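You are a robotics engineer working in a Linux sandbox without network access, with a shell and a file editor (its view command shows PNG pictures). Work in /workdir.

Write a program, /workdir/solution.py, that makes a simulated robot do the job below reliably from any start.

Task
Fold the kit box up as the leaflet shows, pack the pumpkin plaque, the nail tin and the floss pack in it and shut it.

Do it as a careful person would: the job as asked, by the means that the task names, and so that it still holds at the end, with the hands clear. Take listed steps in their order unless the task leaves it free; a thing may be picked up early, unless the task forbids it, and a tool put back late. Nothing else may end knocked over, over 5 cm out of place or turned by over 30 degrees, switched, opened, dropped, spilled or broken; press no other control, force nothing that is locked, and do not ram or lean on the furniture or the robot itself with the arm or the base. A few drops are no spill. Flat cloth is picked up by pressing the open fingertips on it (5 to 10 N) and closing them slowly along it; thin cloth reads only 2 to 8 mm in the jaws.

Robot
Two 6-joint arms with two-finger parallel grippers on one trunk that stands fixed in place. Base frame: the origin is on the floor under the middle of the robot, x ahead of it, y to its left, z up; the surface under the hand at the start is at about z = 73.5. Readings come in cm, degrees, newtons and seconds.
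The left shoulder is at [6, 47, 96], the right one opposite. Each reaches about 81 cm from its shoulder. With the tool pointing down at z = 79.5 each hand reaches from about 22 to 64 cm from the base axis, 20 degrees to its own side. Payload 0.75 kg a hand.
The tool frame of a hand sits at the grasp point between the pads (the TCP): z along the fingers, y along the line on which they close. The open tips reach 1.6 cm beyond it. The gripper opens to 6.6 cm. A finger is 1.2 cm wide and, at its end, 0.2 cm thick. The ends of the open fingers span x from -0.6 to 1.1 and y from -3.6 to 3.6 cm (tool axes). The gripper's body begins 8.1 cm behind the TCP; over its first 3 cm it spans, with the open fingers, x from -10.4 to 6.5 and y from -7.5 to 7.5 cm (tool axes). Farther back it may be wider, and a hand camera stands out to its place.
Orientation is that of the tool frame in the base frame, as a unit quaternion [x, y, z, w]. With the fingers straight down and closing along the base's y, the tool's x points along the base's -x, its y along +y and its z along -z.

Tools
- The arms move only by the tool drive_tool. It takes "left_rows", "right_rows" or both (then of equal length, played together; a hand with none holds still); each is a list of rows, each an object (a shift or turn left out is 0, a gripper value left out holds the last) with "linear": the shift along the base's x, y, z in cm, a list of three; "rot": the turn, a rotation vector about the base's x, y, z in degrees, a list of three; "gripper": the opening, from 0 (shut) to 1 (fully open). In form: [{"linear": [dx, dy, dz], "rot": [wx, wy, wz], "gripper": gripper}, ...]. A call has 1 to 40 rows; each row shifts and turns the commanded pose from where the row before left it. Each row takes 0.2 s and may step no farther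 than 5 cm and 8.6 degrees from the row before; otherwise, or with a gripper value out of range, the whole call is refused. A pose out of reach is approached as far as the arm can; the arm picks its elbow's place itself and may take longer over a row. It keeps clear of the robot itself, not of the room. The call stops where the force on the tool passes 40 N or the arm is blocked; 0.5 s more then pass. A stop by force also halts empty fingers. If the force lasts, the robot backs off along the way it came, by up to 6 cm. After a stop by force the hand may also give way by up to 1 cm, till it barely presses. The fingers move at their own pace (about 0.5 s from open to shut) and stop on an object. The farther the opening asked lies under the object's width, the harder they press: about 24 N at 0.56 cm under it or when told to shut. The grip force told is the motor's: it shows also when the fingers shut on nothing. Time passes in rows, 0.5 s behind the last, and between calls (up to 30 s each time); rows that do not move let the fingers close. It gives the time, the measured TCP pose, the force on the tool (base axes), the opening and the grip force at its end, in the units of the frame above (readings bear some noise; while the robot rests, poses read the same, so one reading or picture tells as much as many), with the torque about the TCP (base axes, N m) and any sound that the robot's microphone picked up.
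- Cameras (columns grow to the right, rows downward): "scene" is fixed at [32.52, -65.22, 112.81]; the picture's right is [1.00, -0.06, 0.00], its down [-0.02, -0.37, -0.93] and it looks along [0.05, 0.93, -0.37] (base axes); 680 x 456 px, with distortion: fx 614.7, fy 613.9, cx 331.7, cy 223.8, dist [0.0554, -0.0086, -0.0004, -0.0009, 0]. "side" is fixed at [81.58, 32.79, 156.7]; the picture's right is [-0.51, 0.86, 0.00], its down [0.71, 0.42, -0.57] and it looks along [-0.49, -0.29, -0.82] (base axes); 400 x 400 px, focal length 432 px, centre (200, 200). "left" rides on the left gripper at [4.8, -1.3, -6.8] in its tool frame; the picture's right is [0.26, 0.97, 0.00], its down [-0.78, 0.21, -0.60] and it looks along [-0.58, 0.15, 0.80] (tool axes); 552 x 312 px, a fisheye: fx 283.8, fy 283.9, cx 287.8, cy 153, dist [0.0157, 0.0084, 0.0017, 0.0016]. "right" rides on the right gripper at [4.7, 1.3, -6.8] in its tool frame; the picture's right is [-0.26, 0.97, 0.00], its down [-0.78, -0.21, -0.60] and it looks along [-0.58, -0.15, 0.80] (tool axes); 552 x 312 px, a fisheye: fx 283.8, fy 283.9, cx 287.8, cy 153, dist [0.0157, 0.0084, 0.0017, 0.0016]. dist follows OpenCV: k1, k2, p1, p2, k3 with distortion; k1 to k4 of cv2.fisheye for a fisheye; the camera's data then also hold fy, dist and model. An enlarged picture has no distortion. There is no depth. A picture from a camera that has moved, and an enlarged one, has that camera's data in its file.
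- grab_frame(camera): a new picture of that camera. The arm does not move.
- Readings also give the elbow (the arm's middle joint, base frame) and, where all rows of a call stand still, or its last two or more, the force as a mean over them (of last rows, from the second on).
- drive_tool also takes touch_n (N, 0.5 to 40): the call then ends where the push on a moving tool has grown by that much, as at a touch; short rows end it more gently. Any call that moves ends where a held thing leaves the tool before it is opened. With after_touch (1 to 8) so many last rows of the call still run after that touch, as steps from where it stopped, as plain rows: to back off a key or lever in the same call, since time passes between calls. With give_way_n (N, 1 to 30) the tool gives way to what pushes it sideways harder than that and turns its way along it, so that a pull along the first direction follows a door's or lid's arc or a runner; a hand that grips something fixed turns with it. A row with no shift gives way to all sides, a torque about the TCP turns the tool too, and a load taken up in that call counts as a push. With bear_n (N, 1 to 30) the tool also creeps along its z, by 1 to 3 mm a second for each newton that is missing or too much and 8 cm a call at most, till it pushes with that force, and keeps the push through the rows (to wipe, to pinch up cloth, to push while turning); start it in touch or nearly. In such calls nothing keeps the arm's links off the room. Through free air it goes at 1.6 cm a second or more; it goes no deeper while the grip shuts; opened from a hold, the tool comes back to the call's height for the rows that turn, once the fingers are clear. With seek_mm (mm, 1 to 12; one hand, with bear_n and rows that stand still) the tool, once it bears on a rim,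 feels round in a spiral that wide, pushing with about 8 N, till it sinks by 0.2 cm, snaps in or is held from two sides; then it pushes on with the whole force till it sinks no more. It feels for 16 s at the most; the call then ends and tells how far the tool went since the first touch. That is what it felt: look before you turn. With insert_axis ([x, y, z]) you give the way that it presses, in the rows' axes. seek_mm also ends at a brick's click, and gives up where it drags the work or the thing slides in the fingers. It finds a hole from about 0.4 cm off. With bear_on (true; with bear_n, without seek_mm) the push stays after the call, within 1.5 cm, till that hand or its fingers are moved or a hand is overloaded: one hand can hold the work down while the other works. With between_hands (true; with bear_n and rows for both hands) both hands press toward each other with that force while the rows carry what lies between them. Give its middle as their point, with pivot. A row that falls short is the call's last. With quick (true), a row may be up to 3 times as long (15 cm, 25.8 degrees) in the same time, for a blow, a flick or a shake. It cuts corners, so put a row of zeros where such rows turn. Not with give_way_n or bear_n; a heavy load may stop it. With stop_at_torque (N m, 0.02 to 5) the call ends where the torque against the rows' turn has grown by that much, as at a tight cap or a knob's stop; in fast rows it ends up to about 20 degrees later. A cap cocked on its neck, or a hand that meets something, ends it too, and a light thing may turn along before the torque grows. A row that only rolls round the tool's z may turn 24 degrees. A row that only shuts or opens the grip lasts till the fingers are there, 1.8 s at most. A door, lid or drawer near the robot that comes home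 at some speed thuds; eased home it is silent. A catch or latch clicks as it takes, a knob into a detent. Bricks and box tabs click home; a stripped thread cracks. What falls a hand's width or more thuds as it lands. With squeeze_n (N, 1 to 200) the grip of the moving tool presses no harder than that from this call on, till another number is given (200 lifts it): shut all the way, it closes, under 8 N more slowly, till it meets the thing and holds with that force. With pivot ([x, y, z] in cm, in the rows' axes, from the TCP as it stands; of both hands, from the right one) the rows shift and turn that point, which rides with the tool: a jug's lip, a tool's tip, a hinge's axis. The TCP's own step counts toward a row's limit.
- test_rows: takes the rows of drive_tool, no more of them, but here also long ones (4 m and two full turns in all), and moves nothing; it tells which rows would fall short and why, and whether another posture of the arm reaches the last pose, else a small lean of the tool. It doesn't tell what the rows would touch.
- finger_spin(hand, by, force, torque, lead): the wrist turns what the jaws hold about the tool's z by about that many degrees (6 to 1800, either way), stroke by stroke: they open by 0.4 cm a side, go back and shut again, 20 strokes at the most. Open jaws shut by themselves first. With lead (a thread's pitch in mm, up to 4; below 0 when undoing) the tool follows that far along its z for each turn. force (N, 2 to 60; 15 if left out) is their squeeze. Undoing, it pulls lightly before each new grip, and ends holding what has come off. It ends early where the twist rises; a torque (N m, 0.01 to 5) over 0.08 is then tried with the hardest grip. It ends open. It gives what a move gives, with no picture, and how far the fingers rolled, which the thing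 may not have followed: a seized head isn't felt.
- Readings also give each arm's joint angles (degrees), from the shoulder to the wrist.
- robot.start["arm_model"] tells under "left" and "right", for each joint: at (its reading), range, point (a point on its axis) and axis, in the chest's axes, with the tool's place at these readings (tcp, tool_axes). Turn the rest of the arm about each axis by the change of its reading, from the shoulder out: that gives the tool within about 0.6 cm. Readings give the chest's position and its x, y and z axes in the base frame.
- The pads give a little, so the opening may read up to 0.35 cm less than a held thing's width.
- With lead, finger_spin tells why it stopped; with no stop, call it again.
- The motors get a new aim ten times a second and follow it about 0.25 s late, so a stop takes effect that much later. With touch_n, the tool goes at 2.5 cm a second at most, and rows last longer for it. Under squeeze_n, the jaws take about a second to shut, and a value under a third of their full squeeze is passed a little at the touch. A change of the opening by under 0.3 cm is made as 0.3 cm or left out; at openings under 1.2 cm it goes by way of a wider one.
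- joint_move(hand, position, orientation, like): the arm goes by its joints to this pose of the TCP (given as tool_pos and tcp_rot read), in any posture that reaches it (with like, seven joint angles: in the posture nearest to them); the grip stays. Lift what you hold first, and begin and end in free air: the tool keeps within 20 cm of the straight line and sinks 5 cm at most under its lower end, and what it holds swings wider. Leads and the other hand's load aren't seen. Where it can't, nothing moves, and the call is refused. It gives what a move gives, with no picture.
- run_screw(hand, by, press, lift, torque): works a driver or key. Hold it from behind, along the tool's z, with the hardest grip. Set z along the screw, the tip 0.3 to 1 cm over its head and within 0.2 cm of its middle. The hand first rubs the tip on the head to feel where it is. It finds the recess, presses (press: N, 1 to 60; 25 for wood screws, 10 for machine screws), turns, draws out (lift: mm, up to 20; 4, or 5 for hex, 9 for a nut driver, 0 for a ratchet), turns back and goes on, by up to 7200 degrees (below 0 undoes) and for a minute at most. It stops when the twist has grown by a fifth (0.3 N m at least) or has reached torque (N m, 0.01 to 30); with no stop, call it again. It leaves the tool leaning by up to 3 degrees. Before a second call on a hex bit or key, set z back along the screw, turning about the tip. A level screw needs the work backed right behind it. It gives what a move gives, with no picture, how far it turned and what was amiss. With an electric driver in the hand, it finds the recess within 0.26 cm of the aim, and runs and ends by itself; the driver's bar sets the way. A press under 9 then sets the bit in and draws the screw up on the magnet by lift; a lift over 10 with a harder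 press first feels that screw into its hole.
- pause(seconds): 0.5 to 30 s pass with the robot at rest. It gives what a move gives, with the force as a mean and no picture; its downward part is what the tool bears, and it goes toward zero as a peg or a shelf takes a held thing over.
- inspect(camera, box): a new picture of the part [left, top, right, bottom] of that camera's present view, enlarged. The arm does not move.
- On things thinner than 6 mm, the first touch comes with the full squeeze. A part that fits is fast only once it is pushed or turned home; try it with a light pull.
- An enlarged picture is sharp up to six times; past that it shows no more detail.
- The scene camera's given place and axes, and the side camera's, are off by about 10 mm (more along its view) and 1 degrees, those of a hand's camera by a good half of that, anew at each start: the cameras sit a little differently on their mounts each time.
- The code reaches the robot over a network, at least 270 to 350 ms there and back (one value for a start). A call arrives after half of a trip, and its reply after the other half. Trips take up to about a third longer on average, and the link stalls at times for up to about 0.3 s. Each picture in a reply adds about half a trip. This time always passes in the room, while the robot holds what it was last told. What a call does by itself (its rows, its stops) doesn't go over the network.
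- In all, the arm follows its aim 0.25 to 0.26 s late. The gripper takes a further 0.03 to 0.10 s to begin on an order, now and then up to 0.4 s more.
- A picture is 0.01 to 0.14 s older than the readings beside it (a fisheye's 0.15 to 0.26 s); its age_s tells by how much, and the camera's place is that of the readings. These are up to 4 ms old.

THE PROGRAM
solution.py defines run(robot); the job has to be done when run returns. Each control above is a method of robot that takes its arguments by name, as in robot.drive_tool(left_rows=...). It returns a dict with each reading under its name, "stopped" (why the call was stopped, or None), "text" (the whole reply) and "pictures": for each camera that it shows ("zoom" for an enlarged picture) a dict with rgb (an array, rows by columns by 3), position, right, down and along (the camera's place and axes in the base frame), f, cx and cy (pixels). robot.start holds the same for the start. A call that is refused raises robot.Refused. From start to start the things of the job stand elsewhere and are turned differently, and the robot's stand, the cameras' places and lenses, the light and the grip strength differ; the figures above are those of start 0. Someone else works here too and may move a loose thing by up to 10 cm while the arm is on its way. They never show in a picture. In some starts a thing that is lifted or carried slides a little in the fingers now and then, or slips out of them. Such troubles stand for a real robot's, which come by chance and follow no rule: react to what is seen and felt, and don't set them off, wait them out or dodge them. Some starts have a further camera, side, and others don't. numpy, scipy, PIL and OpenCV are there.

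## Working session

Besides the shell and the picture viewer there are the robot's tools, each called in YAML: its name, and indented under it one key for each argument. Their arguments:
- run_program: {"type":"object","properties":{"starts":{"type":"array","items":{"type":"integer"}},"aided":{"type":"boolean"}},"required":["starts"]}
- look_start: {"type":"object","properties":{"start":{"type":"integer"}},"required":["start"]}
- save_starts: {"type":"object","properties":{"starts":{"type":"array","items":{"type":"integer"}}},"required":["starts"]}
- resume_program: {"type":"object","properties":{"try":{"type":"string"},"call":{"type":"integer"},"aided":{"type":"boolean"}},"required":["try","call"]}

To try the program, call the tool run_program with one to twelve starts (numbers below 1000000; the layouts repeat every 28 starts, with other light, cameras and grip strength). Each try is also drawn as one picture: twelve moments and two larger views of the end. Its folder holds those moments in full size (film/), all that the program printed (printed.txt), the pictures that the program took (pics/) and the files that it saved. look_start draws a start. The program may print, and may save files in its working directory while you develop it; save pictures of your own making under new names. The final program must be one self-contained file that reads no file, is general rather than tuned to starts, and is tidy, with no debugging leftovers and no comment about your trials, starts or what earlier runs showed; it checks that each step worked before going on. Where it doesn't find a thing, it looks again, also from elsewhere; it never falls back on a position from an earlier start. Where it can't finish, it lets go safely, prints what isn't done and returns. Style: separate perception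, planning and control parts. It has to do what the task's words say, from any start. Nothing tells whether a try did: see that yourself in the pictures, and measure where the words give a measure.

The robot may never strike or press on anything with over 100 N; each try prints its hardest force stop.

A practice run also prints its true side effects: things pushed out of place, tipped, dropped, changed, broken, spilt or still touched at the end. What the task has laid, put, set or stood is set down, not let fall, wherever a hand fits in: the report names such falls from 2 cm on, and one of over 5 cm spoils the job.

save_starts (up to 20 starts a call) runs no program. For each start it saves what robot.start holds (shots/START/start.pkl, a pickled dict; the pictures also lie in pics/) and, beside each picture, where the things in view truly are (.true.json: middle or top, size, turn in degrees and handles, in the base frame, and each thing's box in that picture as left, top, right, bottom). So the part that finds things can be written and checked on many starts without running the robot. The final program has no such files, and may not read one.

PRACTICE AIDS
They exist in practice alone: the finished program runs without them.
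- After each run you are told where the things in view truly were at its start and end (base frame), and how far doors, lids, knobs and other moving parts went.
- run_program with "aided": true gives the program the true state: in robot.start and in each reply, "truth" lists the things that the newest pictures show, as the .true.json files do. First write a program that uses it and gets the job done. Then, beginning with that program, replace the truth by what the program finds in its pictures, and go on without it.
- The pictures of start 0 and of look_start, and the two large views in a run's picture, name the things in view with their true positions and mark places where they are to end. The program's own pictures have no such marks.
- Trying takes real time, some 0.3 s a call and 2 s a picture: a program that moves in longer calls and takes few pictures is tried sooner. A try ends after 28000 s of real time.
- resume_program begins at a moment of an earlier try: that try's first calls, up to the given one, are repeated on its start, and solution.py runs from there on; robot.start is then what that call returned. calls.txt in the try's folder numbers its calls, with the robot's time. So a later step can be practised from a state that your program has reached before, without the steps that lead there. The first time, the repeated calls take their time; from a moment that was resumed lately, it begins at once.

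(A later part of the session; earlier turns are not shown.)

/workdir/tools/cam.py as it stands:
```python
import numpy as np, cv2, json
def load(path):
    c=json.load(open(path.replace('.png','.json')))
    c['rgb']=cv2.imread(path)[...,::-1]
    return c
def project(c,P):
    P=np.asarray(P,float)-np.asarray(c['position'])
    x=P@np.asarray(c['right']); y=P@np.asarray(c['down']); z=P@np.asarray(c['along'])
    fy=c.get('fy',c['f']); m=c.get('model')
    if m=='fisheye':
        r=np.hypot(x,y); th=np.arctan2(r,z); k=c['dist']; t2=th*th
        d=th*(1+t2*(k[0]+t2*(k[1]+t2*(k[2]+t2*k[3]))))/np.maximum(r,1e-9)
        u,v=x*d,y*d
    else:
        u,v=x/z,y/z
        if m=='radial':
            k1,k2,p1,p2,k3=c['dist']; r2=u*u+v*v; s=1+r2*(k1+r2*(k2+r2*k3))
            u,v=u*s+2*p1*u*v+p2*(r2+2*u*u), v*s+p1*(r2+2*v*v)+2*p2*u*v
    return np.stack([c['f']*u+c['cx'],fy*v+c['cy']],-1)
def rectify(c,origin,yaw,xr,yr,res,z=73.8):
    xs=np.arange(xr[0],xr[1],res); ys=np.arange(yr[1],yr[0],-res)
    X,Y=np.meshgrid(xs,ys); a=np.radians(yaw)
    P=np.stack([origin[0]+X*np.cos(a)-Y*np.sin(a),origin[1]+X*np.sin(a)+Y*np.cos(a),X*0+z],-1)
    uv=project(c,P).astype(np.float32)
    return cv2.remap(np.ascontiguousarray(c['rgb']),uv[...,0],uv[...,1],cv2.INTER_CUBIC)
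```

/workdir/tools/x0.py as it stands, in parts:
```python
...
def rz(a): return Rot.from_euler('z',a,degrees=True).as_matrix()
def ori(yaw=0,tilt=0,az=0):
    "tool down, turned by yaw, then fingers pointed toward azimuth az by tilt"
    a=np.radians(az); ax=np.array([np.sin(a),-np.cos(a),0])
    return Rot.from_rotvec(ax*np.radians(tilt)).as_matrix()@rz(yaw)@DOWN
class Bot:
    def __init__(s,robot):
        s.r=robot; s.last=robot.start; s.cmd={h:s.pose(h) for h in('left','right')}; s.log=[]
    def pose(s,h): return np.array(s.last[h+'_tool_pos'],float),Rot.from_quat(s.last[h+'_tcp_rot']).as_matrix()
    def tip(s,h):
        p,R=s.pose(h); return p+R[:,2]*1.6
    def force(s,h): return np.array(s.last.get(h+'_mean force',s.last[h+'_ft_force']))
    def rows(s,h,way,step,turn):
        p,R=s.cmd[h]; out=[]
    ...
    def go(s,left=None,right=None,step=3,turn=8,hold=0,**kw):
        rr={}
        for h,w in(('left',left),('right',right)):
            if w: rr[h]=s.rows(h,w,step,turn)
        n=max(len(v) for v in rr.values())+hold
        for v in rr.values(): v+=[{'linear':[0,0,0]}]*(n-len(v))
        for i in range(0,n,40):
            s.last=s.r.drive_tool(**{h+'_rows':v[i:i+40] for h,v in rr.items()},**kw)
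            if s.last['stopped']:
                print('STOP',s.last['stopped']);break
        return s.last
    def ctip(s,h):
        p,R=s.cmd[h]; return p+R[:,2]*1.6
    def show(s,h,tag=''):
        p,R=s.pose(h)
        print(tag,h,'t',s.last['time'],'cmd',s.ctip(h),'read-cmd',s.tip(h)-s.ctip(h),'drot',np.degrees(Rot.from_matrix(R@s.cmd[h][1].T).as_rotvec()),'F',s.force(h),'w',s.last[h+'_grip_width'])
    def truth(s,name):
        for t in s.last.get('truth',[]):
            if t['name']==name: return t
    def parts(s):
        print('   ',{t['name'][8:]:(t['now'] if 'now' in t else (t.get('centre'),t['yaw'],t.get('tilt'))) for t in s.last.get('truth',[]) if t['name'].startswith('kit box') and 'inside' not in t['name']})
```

run_program:
  starts: [0]
  aided: true

```text
start 0: the program ran to its end; ended at 57 s after 37 calls; force stops 1, the hardest at 42 N; side effects: none; picture: runs/005_start0/film.png
truly, at the start (base frame, cm): kit box middle [43.6, 11.3, 73.6], turned -8.0 degrees; pumpkin plaque middle [51.8, -13.0, 74.3], turned 15.0 degrees; kit box inside top [43.7, 11.5, 73.8], turned -8.0 degrees; nail tin middle [25.9, -10.8, 74.3], turned -17.0 degrees; floss pack middle [38.0, -11.8, 74.3], turned -117.0 degrees; string pin middle [38.8, -18.6, 75.9], turned -90.0 degrees; string pin middle [34.8, -18.6, 75.9], turned -90.0 degrees; string pin middle [42.8, -18.6, 75.9], turned -90.0 degrees; string pin middle [38.8, -23.4, 75.9], turned -90.0 degrees; string pin middle [30.8, -18.6, 75.9], turned -90.0 degrees; string pin middle [34.8, -23.4, 75.9], turned -90.0 degrees; string pin middle [42.8, -23.4, 75.9], turned -90.0 degrees; string pin middle [30.8, -23.4, 75.9], turned -90.0 degrees; string pin middle [26.8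, -18.6, 75.9], turned -90.0 degrees; pin holder middle [34.8, -21.0, 74.5], turned -90.0 degrees; string pin middle [26.8, -23.4, 75.9], turned -90.0 degrees
truly, at the end (base frame, cm): kit box middle [43.6, 11.3, 73.6], turned -8.0 degrees; pumpkin plaque middle [51.8, -13.0, 74.3], turned 15.0 degrees; kit box inside top [43.7, 11.5, 73.8], turned -8.0 degrees; nail tin middle [25.9, -10.8, 74.3], turned -17.0 degrees; floss pack middle [38.0, -11.8, 74.3], turned -117.0 degrees; kit box left back ear middle [34.8, 22.8, 73.6], turned to 0.0 degrees (shut 90.0, open 0.0); kit box left side middle [33.4, 12.7, 73.6], turned to -0.0 degrees (shut 90.0, open 0.0); kit box left lid wing middle [37.2, 32.8, 73.6], turned to 0.0 degrees (shut 90.0, open 0.0); kit box left front ear middle [32.1, 2.5, 73.6], turned to -0.0 degrees (shut 90.0, open 0.0); string pin middle [34.8, -18.6, 75.9], turned -90.0 degrees; string pin middle [30.8, -18.6, 75.9], turned -90.0 degrees; string pin middle [38.8, -18.6, 75.9], turned -90.0 degrees; string pin middle [26.8, -18.6, 75.9], turned -90.0 degrees; kit box back wall middle [45.0, 21.5, 73.6], turned to -0.0 degrees (shut 90.0, open 0.0); string pin middle [34.8, -23.4, 75.9], turned -90.0 degrees; string pin middle [30.8, -23.4, 75.9], turned -90.0 degrees
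truly, parts that move: kit box left back ear turns from 90 (shut) to 0 (open) degrees: 0 at the start, 0 to 0 on the way, 0 at the end; kit box left side turns from 90 (shut) to 0 (open) degrees: -0 at the start, -0 to -0 on the way, -0 at the end; kit box left lid wing turns from 90 (shut) to 0 (open) degrees: 0 at the start, 0 to 0 on the way, 0 at the end; kit box left front ear turns from 90 (shut) to 0 (open) degrees: -0 at the start, -0 to -0 on the way, -0 at the end; kit box back wall turns from 90 (shut) to 0 (open) degrees: -0 at the start, -0 to -0 on the way, -0 at the end
 t 32.0 cmd [25.  20.  73.5] read-cmd [0.05 0.17 0.56] drot [-0.34 -0.46  0.11] F [0.57 0.04 1.54] w 0.0
 left t 33.5 cmd [25. 20. 73.] read-cmd [0.05 0.18 0.61] drot [-0.34 -0.46  0.11] F [0.3  0.06 1.15] w 0.0
 left t 35.0 cmd [25.  20.  72.5] read-cmd [0.07 0.18 1.06] drot [-0.34 -0.46  0.11] F [-2.93  7.   22.49] w 0.0
STOP stopped in row 3 (left hand): the force on the tool passed its limit at 42 N (the readings are from after the stop); the commanded pose is now the measured one
 left t 36.4 cmd [25. 20. 72.] read-cmd [0.06 0.42 1.58] drot [-0.11 -0.34  0.11] F [-6.45 11.59 36.56] w 0.0
 left t 37.8 cmd [25.  20.  71.5] read-cmd [0.07 0.36 2.06] drot [-0.23 -0.46  0.23] F [-3.66  6.38 16.25] w 0.0
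 left t 39.2 cmd [25. 20. 72.] read-cmd [0.06 0.36 1.57] drot [-0.23 -0.46  0.11] F [-1.91  2.79  9.77] w 0.0
 left t 40.6 cmd [25.  20.  72.5] read-cmd [-0.07  0.54  1.09] drot [ 0.34 -0.11  0.11] F [ 0.4   0.31 -2.16] w 0.0
 left t 42.1 cmd [25. 20. 73.] read-cmd [-0.1   0.58  0.99] drot [0.46 0.   0.11] F [ 0.1  -0.12 -2.38] w 0.0
 left t 43.6 cmd [25.  20.  73.5] read-cmd [-0.11  0.55  1.  ] drot [0.46 0.   0.11] F [ 0.47 -0.04 -2.25] w 0.0
 left t 45.0 cmd [25. 20. 74.] read-cmd [-0.12  0.58  0.97] drot [0.46 0.11 0.11] F [-0.06  0.   -2.53] w 0.0
 left t 46.4 cmd [25.  20.  74.5] read-cmd [-0.14  0.57  1.02] drot [0.46 0.   0.11] F [-0.08 -0.3  -2.49] w 0.0
 left t 47.8 cmd [25. 20. 75.] read-cmd [-0.18  0.6   0.97] drot [0.46 0.11 0.11] F [-0.24  0.2  -2.39] w 0.0
 left t 49.2 cmd [25. 20. 76.] read-cmd [-0.22  0.69  0.93] drot [0.57 0.11 0.11] F [ 0.04  0.32 -2.44] w 0.0
STOP stopped in row 16 (left hand): the force on the tool changed by as much as was asked; the commanded pose now lies on the row's line, as far along as the tool got
 left t 53.8 cmd [25. 20. 70.] read-cmd [0.09 0.33 3.58] drot [-0.23 -0.46  0.11] F [-1.5  1.5  8.7] w 0.0
time: 53.8
left_tool_pos: [25.08, 20.34, 75.18]
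left_tcp_rot: [-0.001, 1.0, -0.002, 0.004]
left_ft_force: [-1.5, 1.5, 8.7]
left_ft_torque: [-0.01, 0.06, 0.0]
left_grip_width: 0.0
left_grip_force: 0.0
left_joint angles: [54.6, 23.7, 0.0, 126.1, -0.4, 29.8, 55.0]
left_elbow: [16.2, 32.7, 121.1]
right_tool_pos: [33.87, -14.32, 95.56]
right_tcp_rot: [0.001, 1.0, -0.008, -0.006]
right_ft_force: [0.8, 0
 left t 55.2 cmd [25. 20. 70.] read-cmd [0.08 0.33 3.58] drot [-0.23 -0.46  0.11] F [-1.97  2.3   8.47] w 0.0
 left t 56.9 cmd [25. 20. 75.] read-cmd [-0.17  0.6   2.92] drot [0.57 0.11 0.11] F [-0.33  0.7  -1.94] w 0.0
```

```bash
cd /workdir; head -16 runs/005_start0/printed.txt; ls runs/005_start0/pics | grep png; python3 - <<'E'
import cv2,numpy as np,glob
f=sorted(glob.glob('runs/005_start0/pics/*zoom.png'))
g=lambda im:(255*(im/255.)**0.55).astype(np.uint8)
ims=[cv2.imread(x) for x in f]; ims.append(ims[0]*0)
cv2.imwrite('pics/g.png',g(np.vstack([np.hstack(ims[:3]),np.hstack(ims[3:6])])))
E
```

```text
 left t 0.0 cmd [ 31.79  15.44 102.8 ] read-cmd [0. 0. 0.] drot [0. 0. 0.] F [0.3 0.4 0.1] w 6.59
 right t 0.0 cmd [ 37.5  -18.22  98.85] read-cmd [0. 0. 0.] drot [0. 0. 0.] F [ 0.3 -0.2  0.4] w 6.59
 right t 3.7 cmd [ 34. -14.  95.] read-cmd [ 0.15 -0.07  0.5 ] drot [ 0.46 -0.46  0.11] F [0.51 0.53 1.72] w 6.59
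 right t 8.6 cmd [ 34. -14.  95.] read-cmd [-0.21 -0.16  0.1 ] drot [-0.16  1.3  -0.32] F [-2.57 -3.05 -1.26] w 6.59
 right t 11.7 cmd [ 34. -14.  95.] read-cmd [-0.23 -0.14  0.1 ] drot [-0.16  1.3  -0.32] F [-1.95 -2.43 -0.75] w 0.0
 right t 15.2 cmd [ 34. -14.  95.] read-cmd [-0.02  0.02  0.1 ] drot [0.31 0.75 0.18] F [0.94 1.73 0.09] w 0.0
 right t 18.9 cmd [ 34. -14.  88.] read-cmd [-0.09  0.04  0.41] drot [ 0.32  1.13 -0.16] F [ 0.03 -0.11  0.73] w 0.0
 left t 26.2 cmd [25. 20. 76.] read-cmd [0.08 0.21 0.69] drot [-0.46 -0.46  0.11] F [ 0.69 -0.63  0.74] w 0.0
 left t 27.7 cmd [25. 20. 75.] read-cmd [0.01 0.19 0.63] drot [-0.34 -0.46  0.  ] F [ 0.36 -0.51  1.26] w 0.0
 left t 29.1 cmd [25.  20.  74.5] read-cmd [0.05 0.16 0.59] drot [-0.34 -0.46  0.11] F [ 0.32 -0.15  1.39] w 0.0
 left t 30.6 cmd [25. 20. 74.] read-cmd [0.05 0.18 0.62] drot [-0.34 -0.46  0.11] F [ 0.3  -0.3   1.44] w 0.0
 left t 32.0 cmd [25.  20.  73.5] read-cmd [0.05 0.17 0.56] drot [-0.34 -0.46  0.11] F [0.57 0.04 1.54] w 0.0
 left t 33.5 cmd [25. 20. 73.] read-cmd [0.05 0.18 0.61] drot [-0.34 -0.46  0.11] F [0.3  0.06 1.15] w 0.0
 left t 35.0 cmd [25.  20.  72.5] read-cmd [0.07 0.18 1.06] drot [-0.34 -0.46  0.11] F [-2.93  7.   22.49] w 0.0
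STOP stopped in row 3 (left hand): the force on the tool passed its limit at 42 N (the readings are from after the stop); the commanded pose is now the measured one
 left t 36.4 cmd [25. 20. 72.] read-cmd [0.06 0.42 1.58] drot [-0.11 -0.34  0.11] F [-6.45 11.59 36.56] w 0.0
000_left.png
000_right.png
000_scene.png
000_side.png
003_zoom.png
004_right.png
007_zoom.png
008_right.png
010_zoom.png
011_right.png
014_zoom.png
015_right.png
017_zoom.png
041_left.png
```

View /workdir/pics/g.png

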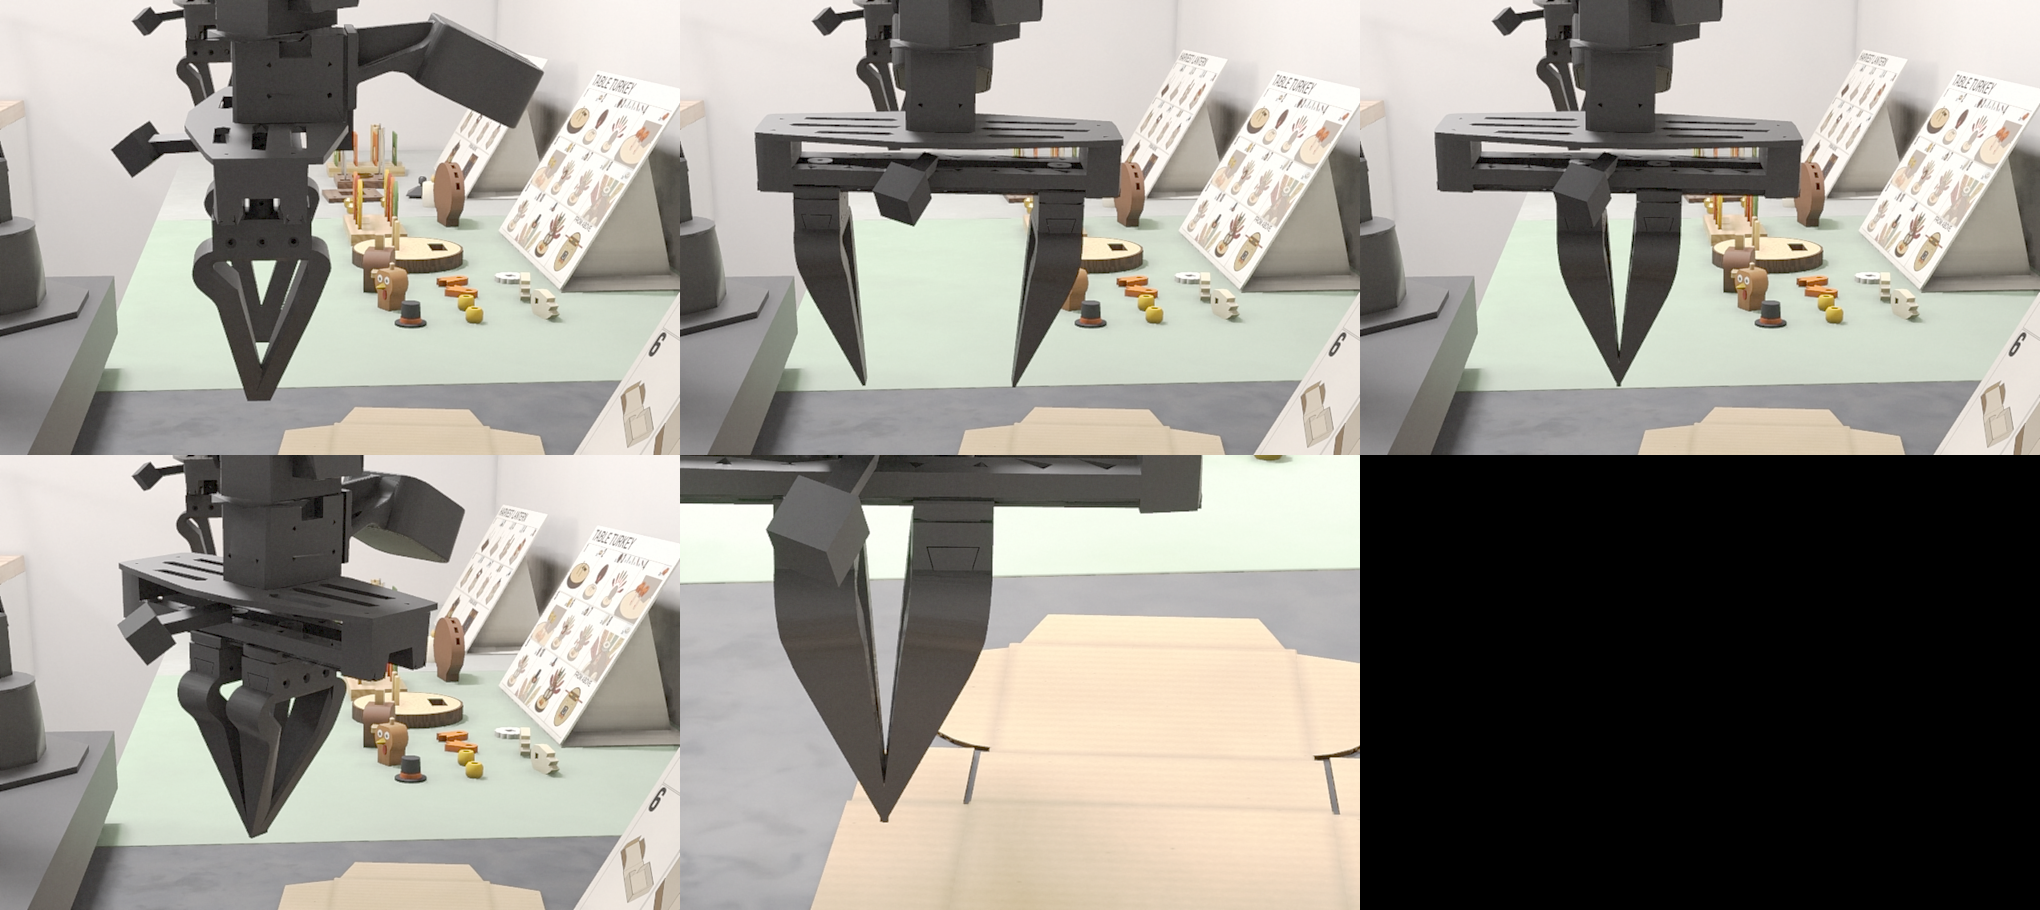

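```bash
cd /workdir; python3 - <<'E'
s=open('tools/x0.py').read()
s=s.replace("""                print('STOP',s.last['stopped']);break
""","""                print('STOP',s.last['stopped'][:150])
                for h in rr: s.cmd[h]=s.pose(h)
                break
""")
open('tools/x0.py','w').write(s)
E
cat > tools/e.py <<'E'
def run(robot):
    b=Bot(robot)
    t=b.truth('kit box'); yaw=t['yaw']; c=np.r_[t['centre'][:2],73.5]
    B=lambda x,y,z:c+rz(yaw)@np.array([x,y,z])
    Rr=ori(yaw+90,30,yaw+90)
    b.go(left=[(B(-8,10,18),ori(yaw+90),1)],right=[(B(4,-5,15),Rr,0)])
    b.go(right=[(B(4,-5,2),Rr,0)])
    b.go(right=[(B(4,-5,-2),Rr)],step=0.3,touch_n=3); b.show('right')
    b.last=robot.drive_tool(right_rows=[{'linear':[0,0,0]}]*4,bear_n=10,bear_on=True); b.show('right'); print(b.last['text'][:200])
    Rl=ori(yaw+90,25,yaw)
    off=Rl[:,1]*3.3   # tool y points to -x of the box: outer finger = +y
    W=lambda x,z,y=3:(B(x,y,z)-off,Rl)
    b.go(left=[W(-14,8),W(-14,2)]); b.show('left')
    b.go(left=[W(-14,-2)],step=0.3,touch_n=2); b.show('left')
    z0=(b.tip('left')+off)[2]-73.5; print('z0',z0)
    robot.grab_frame(camera='left')
    b.go(left=[W(-14,z0+0.05)]); b.show('left')
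    b.go(left=[W(-12,z0+0.05)],step=0.2,touch_n=3); b.show('left'); b.parts()
    p=rz(-yaw)@(b.tip('left')+off-c); print('at',p)
    robot.grab_frame(camera='left')
    for dx,dz in((0.1,0.2),(0.2,0.4),(0.4,0.7),(0.8,1.0),(1.2,1.5)):
        b.go(left=[W(p[0]+dx,z0+dz)],hold=1); b.show('left'); b.parts()
    robot.grab_frame(camera='left')
    A=lambda a,r=4.0:W(-7.65-r*np.cos(np.radians(a)),z0+r*np.sin(np.radians(a)))
    prev=20
    for a in(45,70,90,110,130,150):
        b.go(left=[A(x) for x in np.arange(prev,a+1,5)],hold=1); b.show('left',a); b.parts()
        robot.grab_frame(camera='scene')
        prev=max(10,a-70)
        b.go(left=[A(x) for x in np.arange(a,prev-1,-10)],hold=1); b.parts()
        b.last=robot.pause(seconds=3); b.parts()
E
cat tools/x0.py tools/e.py > solution.py
```

```text
(no output)
```

run_program:
  starts: [12]
  aided: true

```text
start 12: the program ran to its end; ended at 93 s after 40 calls; force stops 0; side effects: kit is still touched; picture: runs/006_start12/film.png
truly, at the start (base frame, cm): kit box middle [38.3, 6.6, 73.6], turned -11.0 degrees; pumpkin plaque middle [44.6, -20.3, 74.3], turned 149.0 degrees; kit box inside top [38.3, 6.8, 73.8], turned -11.0 degrees; nail tin middle [22.8, -22.2, 74.3], turned -21.0 degrees; floss pack middle [27.7, -15.5, 74.3], turned -7.0 degrees; string pin middle [38.8, -28.6, 75.9], turned -90.0 degrees; string pin middle [34.8, -28.6, 75.9], turned -90.0 degrees; string pin middle [42.8, -28.6, 75.9], turned -90.0 degrees; string pin middle [30.8, -28.6, 75.9], turned -90.0 degrees; string pin middle [38.8, -33.4, 75.9], turned -90.0 degrees; string pin middle [34.8, -33.4, 75.9], turned -90.0 degrees; string pin middle [42.8, -33.4, 75.9], turned -90.0 degrees;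 string pin middle [30.8, -33.4, 75.9], turned -90.0 degrees; string pin middle [26.8, -28.6, 75.9], turned -90.0 degrees; pin holder middle [34.8, -31.0, 74.5], turned -90.0 degrees; string pin middle [26.8, -33.4, 75.9], turned -90.0 degrees
truly, at the end (base frame, cm): kit box middle [38.9, 7.6, 73.6], turned -10.0 degrees; pumpkin plaque middle [44.6, -20.3, 74.3], turned 149.0 degrees; kit box inside top [38.9, 7.7, 73.8], turned -10.0 degrees; nail tin middle [22.8, -22.2, 74.3], turned -21.0 degrees; floss pack middle [27.7, -15.5, 74.3], turned -7.0 degrees; kit box front wall middle [37.0, -2.6, 73.7], turned to 0.0 degrees (shut 90.0, open 0.0); kit box right front ear middle [47.2, -4.4, 73.7], turned to 0.0 degrees (shut 90.0, open 0.0); kit box wall top middle [36.5, -5.6, 73.7], turned to -0.0 degrees (shut 90.0, open 0.0); kit box right side middle [49.0, 5.7, 73.7], turned to 0.0 degrees (shut 90.0, open 0.0); kit box inner wall middle [36.0, -8.5, 73.7], turned to -0.0 degrees (shut 90.0, open 0.0); kit box left side middle [28.7, 9.4, 73.7], turned to 0.0 degrees (shut 90.0, open 0.0); kit box left back ear middle [30.6, 19.5, 73.7], turned to 0.0 degrees (shut 90.0, open 0.0); kit box left front ear middle [26.9, -0.7, 73.7], turned to 0.0 degrees (shut 90.0, open 0.0); kit box back wall middle [40.7, 17.7, 73.6], turned to -0.0 degrees (shut 90.0, open 0.0); kit box right back ear middle [50.8, 15.8, 73.7], turned to 0.0 degrees (shut 90.0, open 0.0); kit box left lid wing middle [33.4, 29.3, 73.7], turned to 0.0 degrees (shut 90.0, open 0.0)
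truly, parts that move: kit box front wall turns from 90 (shut) to 0 (open) degrees: -0 at the start, -0 to -0 on the way, 0 at the end; kit box right front ear turns from 90 (shut) to 0 (open) degrees: -0 at the start, -0 to -0 on the way, 0 at the end; kit box wall top turns from 90 (shut) to 0 (open) degrees: -0 at the start, -0 to -0 on the way, -0 at the end; kit box right side turns from 90 (shut) to 0 (open) degrees: -0 at the start, -0 to -0 on the way, 0 at the end; kit box inner wall turns from 90 (shut) to 0 (open) degrees: -0 at the start, -0 to -0 on the way, -0 at the end; kit box left back ear turns from 90 (shut) to 0 (open) degrees: 0 at the start, 0 to 0 on the way, 0 at the end; kit box back wall turns from 90 (shut) to 0 (open) degrees: -0 at the start, -0 to -0 on the way, -0 at the end; kit box left front ear turns from 90 (shut) to 0 (open) degrees: -0 at the start, -0 to -0 on the way, 0 at the end
right side': 0.0, 'inner wall': -0.0, 'left side': 0.0, 'back wall': -0.0, 'left back ear': 0.0, 'left front ear': 0.0, 'right back ear': 0.0, 'lid': -0.0}
    {'': ([38.8, 7.4, 73.6], -10.0, 0), 'front wall': 0.0, 'right front ear': 0.0, 'wall top': -0.0, 'right side': 0.0, 'left side': 0.0, 'inner wall': -0.0, 'left back ear': 0.0, 'left front ear': 0.0, 'back wall': -0.0, 'right back ear': 0.0, 'left lid wing': 0.0}
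    {'': ([38.8, 7.5, 73.6], -10.0, 0), 'front wall': 0.0, 'right front ear': 0.0, 'wall top': -0.0, 'right side': 0.0, 'left side': 0.0, 'inner wall': -0.0, 'left back ear': 0.0, 'left front ear': 0.0, 'back wall': 0.0, 'right back ear': 0.0, 'left lid wing': 0.0}
130 left t 73.7 cmd [36.82  9.94 83.03] read-cmd [-0.41  0.19  0.02] drot [0.61 0.34 0.16] F [-0.9  3.1  1.4] w 6.6
    {'': ([38.9, 7.5, 73.6], -10.0, 0), 'front wall': 0.0, 'right front ear': 0.0, 'wall top': -0.0, 'right side': 0.0, 'inner wall': -0.0, 'left side': 0.0, 'back wall': 0.0, 'left back ear': 0.0, 'left front ear': 0.0, 'right back ear': 0.0, 'lid': -0.0}
    {'': ([38.9, 7.5, 73.6], -10.0, 0), 'front wall': 0.0, 'right front ear': 0.0, 'wall top': -0.0, 'right side': 0.0, 'left side': 0.0, 'inner wall': -0.0, 'left back ear': 0.0, 'left front ear': 0.0, 'back wall': 0.0, 'right back ear': 0.0, 'left lid wing': 0.0}
    {'': ([38.9, 7.5, 73.6], -10.0, 0), 'front wall': 0.0, 'right front ear': 0.0, 'wall top': -0.0, 'right side': 0.0, 'left side': 0.0, 'inner wall': -0.0, 'left back ear': 0.0, 'left front ear': 0.0, 'back wall': 0.0, 'right back ear': 0.0, 'left lid wing': 0.0}
150 left t 85.7 cmd [37.7   9.77 81.97] read-cmd [-0.46  0.13 -0.01] drot [0.54 0.61 0.22] F [-1.7  2.4  0.9] w 6.6
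    {'': ([38.9, 7.5, 73.6], -10.0, 0), 'front wall': 0.0, 'right front ear': 0.0, 'wall top': -0.0, 'right side': 0.0, 'inner wall': -0.0, 'left side': 0.0, 'back wall': 0.0, 'left back ear': 0.0, 'left front ear': 0.0, 'right back ear': 0.0, 'lid': -0.0}
    {'': ([38.9, 7.6, 73.6], -10.0, 0), 'front wall': 0.0, 'right front ear': 0.0, 'wall top': -0.0, 'right side': 0.0, 'inner wall': -0.0, 'left side': 0.0, 'left back ear': 0.0, 'left front ear': 0.0, 'back wall': 0.0, 'right back ear': 0.0, 'left lid wing': 0.0}
    {'': ([38.9, 7.6, 73.6], -10.0, 0), 'front wall': 0.0, 'right front ear': 0.0, 'wall top': -0.0, 'right side': 0.0, 'inner wall': -0.0, 'left side': 0.0, 'left back ear': 0.0, 'left front ear': 0.0, 'back wall': -0.0, 'right back ear': 0.0, 'left lid wing': 0.0}
```

```bash
cd /workdir; grep -v "^    {" runs/006_start12/printed.txt | cut -c1-170| head -32; grep "^    {" runs/006_start12/printed.txt | cut -c1-50 | head -8;  ls runs/006_start12/pics | grep png; cat > tools/mont.py <<'E'
import sys,cv2,numpy as np,glob
# usage: mont.py cols width files...
cols=int(sys.argv[1]); w=int(sys.argv[2]); fs=sys.argv[3:]
ims=[]
for f in fs:
    im=cv2.imread(f); h=int(w*0.66); s=min(w/im.shape[1],h/im.shape[0]); im=cv2.resize(im,None,fx=s,fy=s,interpolation=cv2.INTER_AREA if s<1 else cv2.INTER_CUBIC)
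    o=np.zeros((h,w,3),np.uint8); o[:im.shape[0],:im.shape[1]]=im[:h,:w]
    cv2.putText(o,f.split('/')[-1][:-4],(3,14),0,0.5,(0,0,255),1); ims.append(o)
while len(ims)%cols: ims.append(ims[0]*0)
cv2.imwrite('/workdir/pics/m.png',np.vstack([np.hstack(ims[i:i+cols]) for i in range(0,len(ims),cols)]))
E
python3 tools/mont.py 2 640 $(ls runs/006_start12/pics/*.png | tail -n +5 | head -4)
```

```text
STOP stopped in row 7 (right hand): the force on the tool changed by as much as was asked; the commanded pose now lies on the row's line, as far along as t
 right t 7.2 cmd [41.2   0.83 74.22] read-cmd [0. 0. 0.] drot [0. 0. 0.] F [1.3 1.2 3.7] w 0.0
 right t 8.9 cmd [41.2   0.83 74.22] read-cmd [0.45 0.69 0.02] drot [ 0.39 -0.25 -0.14] F [-2.48 -3.    5.29] w 0.0
time: 8.9
left_tool_pos: [32.28, 17.99, 92.98]
left_tcp_rot: [-0.634, 0.773, 0.01, 0.009]
left_ft_force: [0.2, 0.2, 1.0]
left_mean force: [0.53, -0.97, 0.64]
left_ft_torque: [0.06, 0.08, 0.02]
left_gr
 left t 10.8 cmd [28.07 11.65 76.89] read-cmd [ 0.11 -0.08  4.49] drot [ 1.29 -0.06 -0.1 ] F [ 0.5 -0.6  0.7] w 6.6
 left t 12.8 cmd [28.07 11.65 72.89] read-cmd [ 0.14 -0.14  7.07] drot [ 1.34  0.67 -0.36] F [-0.2 -0.9  1.2] w 6.6
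z0 5.074943963238056
 left t 14.8 cmd [28.07 11.65 80.02] read-cmd [0.01 0.36 5.74] drot [ 2.99  1.32 -0.76] F [-0.3  0.6 -1.8] w 6.6
STOP stopped in row 9 (left hand): the force on the tool changed by as much as was asked; the commanded pose now lies on the row's line, as far along as th
 left t 17.7 cmd [29.53 11.54 86.68] read-cmd [0. 0. 0.] drot [0. 0. 0.] F [-0.1  0.3  0.7] w 6.6
at [-12.54   3.18  11.78]
 left t 19.9 cmd [29.59 11.35 80.17] read-cmd [ 0.18 -0.15  0.52] drot [-0.22 -0.17  0.31] F [-0.3 -1.   0.9] w 6.6
 left t 21.1 cmd [29.69 11.33 80.37] read-cmd [ 0.08 -0.13  0.31] drot [-0.12 -0.26  0.18] F [0.6 0.1 1.5] w 6.6
 left t 22.4 cmd [29.89 11.29 80.67] read-cmd [-0.28 -0.02 -0.03] drot [ 0.23  0.11 -0.1 ] F [-0.6  0.4  0. ] w 6.6
 left t 23.8 cmd [30.28 11.22 80.97] read-cmd [-0.37  0.27 -0.3 ] drot [ 0.66  0.32 -0.08] F [-0.6  1.5 -0.1] w 6.6
 left t 25.1 cmd [30.67 11.14 81.47] read-cmd [-0.4   0.33 -0.54] drot [0.9  0.55 0.05] F [-0.7  1.5 -1.2] w 6.6
45 left t 27.9 cmd [31.52 10.97 82.8 ] read-cmd [-0.45  0.34 -0.96] drot [ 1.45  0.68 -0.08] F [-1.   0.  -1.3] w 6.6
70 left t 37.9 cmd [32.96 10.69 83.73] read-cmd [-0.44  0.29 -0.75] drot [ 1.11  0.69 -0.08] F [-1.   1.2 -1.3] w 6.6
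90 left t 49.5 cmd [34.3  10.43 83.97] read-cmd [-0.32  0.01  0.03] drot [ 0.22  0.28 -0.01] F [-2.   2.6  1.3] w 6.6
110 left t 61.6 cmd [35.64 10.17 83.73] read-cmd [-0.36  0.11  0.04] drot [0.38 0.27 0.02] F [-2.2  2.7  0. ] w 6.6
130 left t 73.7 cmd [36.82  9.94 83.03] read-cmd [-0.41  0.19  0.02] drot [0.61 0.34 0.16] F [-0.9  3.1  1.4] w 6.6
150 left t 85.7 cmd [37.7   9.77 81.97] read-cmd [-0.46  0.13 -0.01] drot [0.54 0.61 0.22] F [-1.7  2.4  0.9] w 6.6
    {'': ([38.8, 7.4, 73.6], -10.0, 0), 'front wal
    {'': ([38.8, 7.4, 73.6], -10.0, 0), 'front wal
    {'': ([38.8, 7.4, 73.6], -10.0, 0), 'front wal
    {'': ([38.8, 7.4, 73.6], -10.0, 0), 'front wal
    {'': ([38.8, 7.4, 73.6], -10.0, 0), 'front wal
    {'': ([38.8, 7.4, 73.6], -10.0, 0), 'front wal
    {'': ([38.8, 7.4, 73.6], -10.0, 0), 'front wal
    {'': ([38.8, 7.4, 73.6], -10.0, 0), 'front wal
000_left.png
000_right.png
000_scene.png
000_side.png
009_left.png
012_left.png
020_left.png
022_scene.png
027_scene.png
032_scene.png
037_scene.png
042_scene.png
047_scene.png
```

View /workdir/pics/m.png

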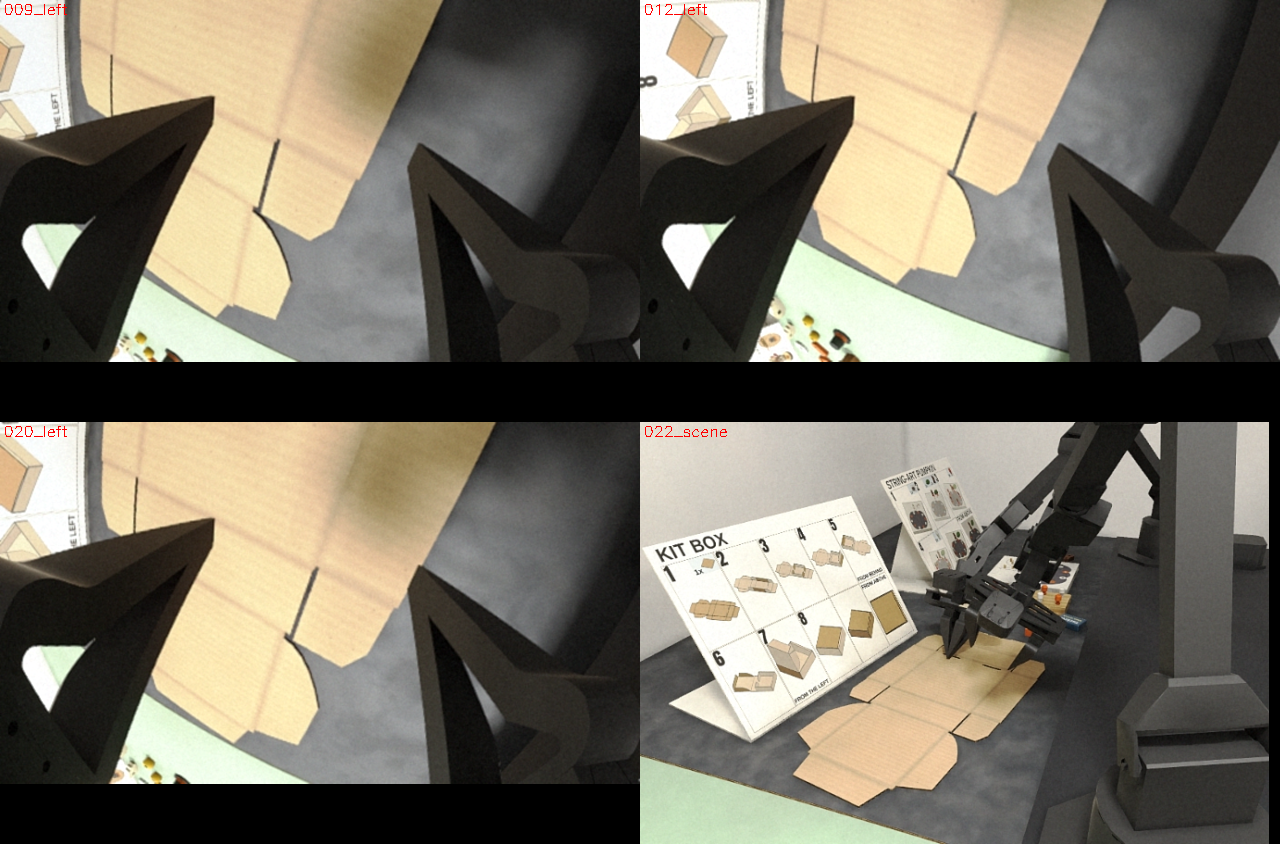

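```bash
cd /workdir; python3 - <<'E'
import sys; sys.path.insert(0,'tools')
from cam import *
import pickle
ims=[]
for s in (0,1,5,13):
    c=pickle.load(open(f'shots/{s}/start.pkl','rb'))['pictures']['scene']
    im=(255*(c['rgb'][...,::-1]/255.)**0.55).astype(np.uint8).copy()
    for x,z,col in((16,83.3,(0,0,255)),(16,79.3,(0,255,0))):
        P=np.array([[x,y,z] for y in np.arange(-60,61,5)])
        for u in project(c,P):
            if abs(u).max()<2000: cv2.circle(im,tuple(int(v) for v in u),2,col,-1)
    ims.append(im)
cv2.imwrite('pics/m.png',np.vstack([np.hstack(ims[:2]),np.hstack(ims[2:])]))
E
```

```text
(no output)
```

View /workdir/pics/m.png

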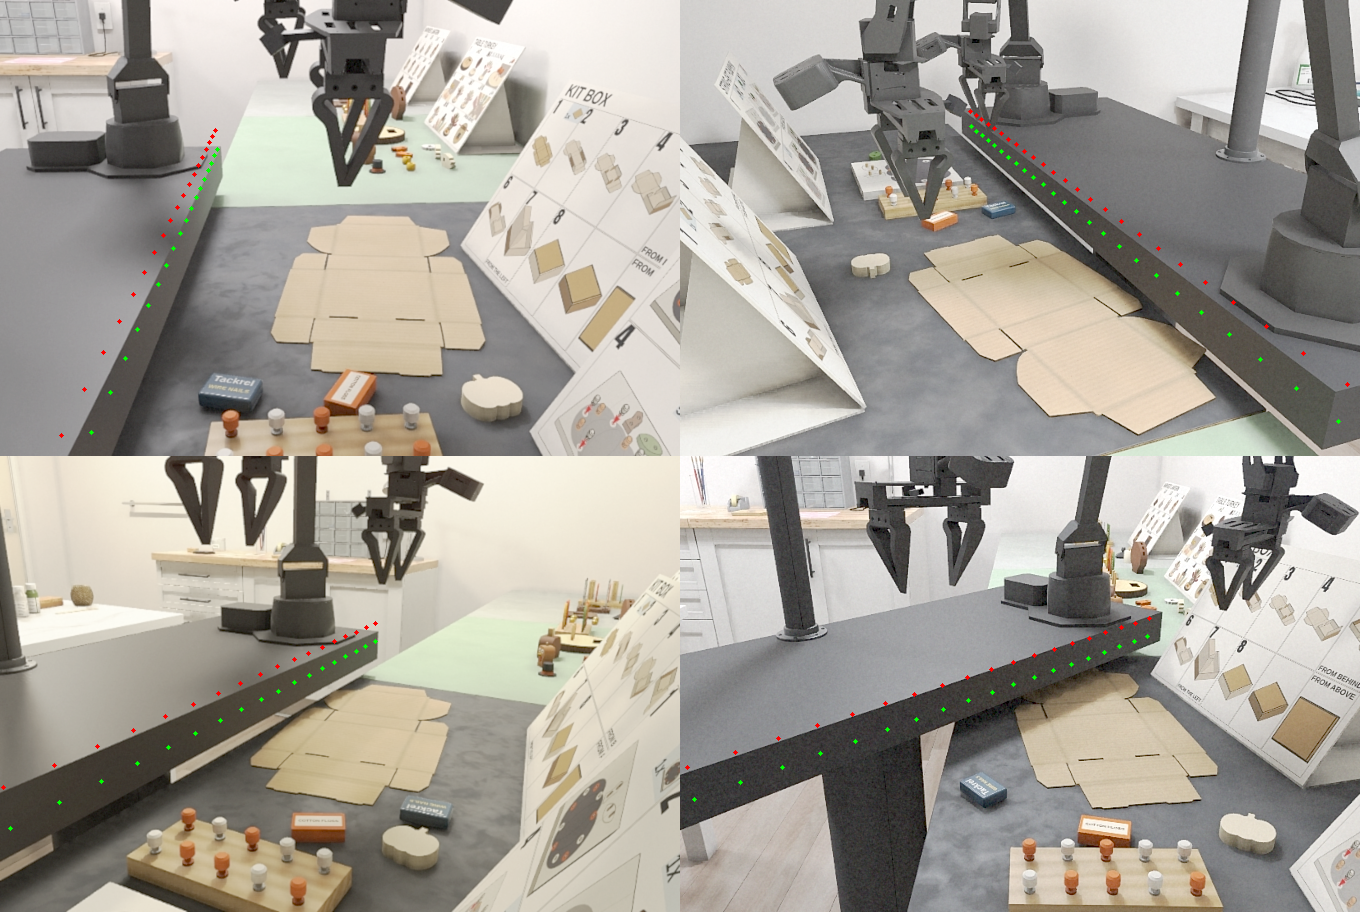

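```bash
cd /workdir; python3 - <<'E'
s=open('tools/x0.py').read()
s=s.replace("class Bot:","""import builtins
def print(*a):
    with open('log.txt','a') as f: builtins.print(*a,file=f)
class Bot:""")
s=s[:s.index("    def parts(s)")]+'''    def parts(s):
        o=''
        for t in s.last.get('truth',[]):
            if t['name']=='kit box': o=f"box {t['centre']} {t['yaw']} tilt {t['tilt']}"+o
            elif abs(t.get('now',0))>0.5: o+=' '+''.join(w[0] for w in t['name'][8:].split())+f"={t['now']}"
        print('      ',o)
'''
s=s.replace("s.last['stopped'][:150]","s.last['stopped'][:90]")
open('tools/x0.py','w').write(s)
s=open('tools/e.py').read()
s=s.replace("ori(yaw+90,30,yaw+90)","ori(yaw+90,30,60)")
s=s.replace("b.last=robot.drive_tool(right_rows=[{'linear':[0,0,0]}]*4,bear_n=10,bear_on=True); b.show('right'); print(b.last['text'][:200])","b.go(right=[(b.ctip('right')-[0,0,0.6],Rr)],hold=2); b.show('right'); b.parts()")
open('tools/e.py','w').write(s)
E
cat tools/x0.py tools/e.py > solution.py
```

```text
(no output)
```

run_program:
  starts: [0]
  aided: true

```text
start 0: the program ran to its end; ended at 91 s after 40 calls; force stops 0; side effects: kit is still touched; picture: runs/007_start0/film.png
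truly, at the start (base frame, cm): kit box middle [43.6, 11.3, 73.6], turned -8.0 degrees; pumpkin plaque middle [51.8, -13.0, 74.3], turned 15.0 degrees; kit box inside top [43.7, 11.5, 73.8], turned -8.0 degrees; nail tin middle [25.9, -10.8, 74.3], turned -17.0 degrees; floss pack middle [38.0, -11.8, 74.3], turned -117.0 degrees; string pin middle [38.8, -18.6, 75.9], turned -90.0 degrees; string pin middle [34.8, -18.6, 75.9], turned -90.0 degrees; string pin middle [42.8, -18.6, 75.9], turned -90.0 degrees; string pin middle [38.8, -23.4, 75.9], turned -90.0 degrees; string pin middle [30.8, -18.6, 75.9], turned -90.0 degrees; string pin middle [34.8, -23.4, 75.9], turned -90.0 degrees; string pin middle [42.8, -23.4, 75.9], turned -90.0 degrees; string pin middle [30.8, -23.4, 75.9], turned -90.0 degrees; string pin middle [26.8, -18.6, 75.9], turned -90.0 degrees; pin holder middle [34.8, -21.0, 74.5], turned -90.0 degrees; string pin middle [26.8, -23.4, 75.9], turned -90.0 degrees
truly, at the end (base frame, cm): kit box middle [43.7, 11.4, 73.7], turned -8.0 degrees; pumpkin plaque middle [51.8, -13.0, 74.3], turned 15.0 degrees; kit box inside top [43.7, 11.5, 73.8], turned -8.0 degrees; nail tin middle [25.9, -10.8, 74.3], turned -17.0 degrees; floss pack middle [38.0, -11.8, 74.3], turned -117.0 degrees; kit box front wall middle [42.3, 1.1, 73.6], turned to -0.0 degrees (shut 90.0, open 0.0); kit box right front ear middle [52.6, -0.1, 73.6], turned to 0.0 degrees (shut 90.0, open 0.0); kit box wall top middle [42.0, -1.8, 73.6], turned to -0.0 degrees (shut 90.0, open 0.0); kit box right side middle [53.9, 10.0, 73.6], turned to -0.0 degrees (shut 90.0, open 0.0); kit box left side middle [33.5, 12.7, 73.6], turned to -0.0 degrees (shut 90.0, open 0.0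); kit box inner wall middle [41.6, -4.7, 73.6], turned to 0.0 degrees (shut 90.0, open 0.0); kit box left back ear middle [34.8, 22.9, 73.6], turned to -0.0 degrees (shut 90.0, open 0.0); kit box back wall middle [45.0, 21.6, 73.6], turned to -0.0 degrees (shut 90.0, open 0.0); kit box left front ear middle [32.1, 2.6, 73.6], turned to 0.0 degrees (shut 90.0, open 0.0); kit box right back ear middle [55.2, 20.2, 73.6], turned to -0.0 degrees (shut 90.0, open 0.0); kit box left lid wing middle [37.2, 32.9, 73.7], turned to 0.0 degrees (shut 90.0, open 0.0)
truly, parts that move: kit box front wall turns from 90 (shut) to 0 (open) degrees: -0 at the start, -0 to -0 on the way, -0 at the end; kit box wall top turns from 90 (shut) to 0 (open) degrees: -0 at the start, -0 to -0 on the way, -0 at the end; kit box right front ear turns from 90 (shut) to 0 (open) degrees: -0 at the start, -0 to -0 on the way, 0 at the end; kit box right side turns from 90 (shut) to 0 (open) degrees: -0 at the start, -0 to -0 on the way, -0 at the end; kit box inner wall turns from 90 (shut) to 0 (open) degrees: -0 at the start, -0 to -0 on the way, 0 at the end; kit box left back ear turns from 90 (shut) to 0 (open) degrees: 0 at the start, 0 to 0 on the way, -0 at the end; kit box back wall turns from 90 (shut) to 0 (open) degrees: -0 at the start, -0 to -0 on the way, -0 at the end; kit box left front ear turns from 90 (shut) to 0 (open) degrees: -0 at the start, -0 to -0 on the way, 0 at the end
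```

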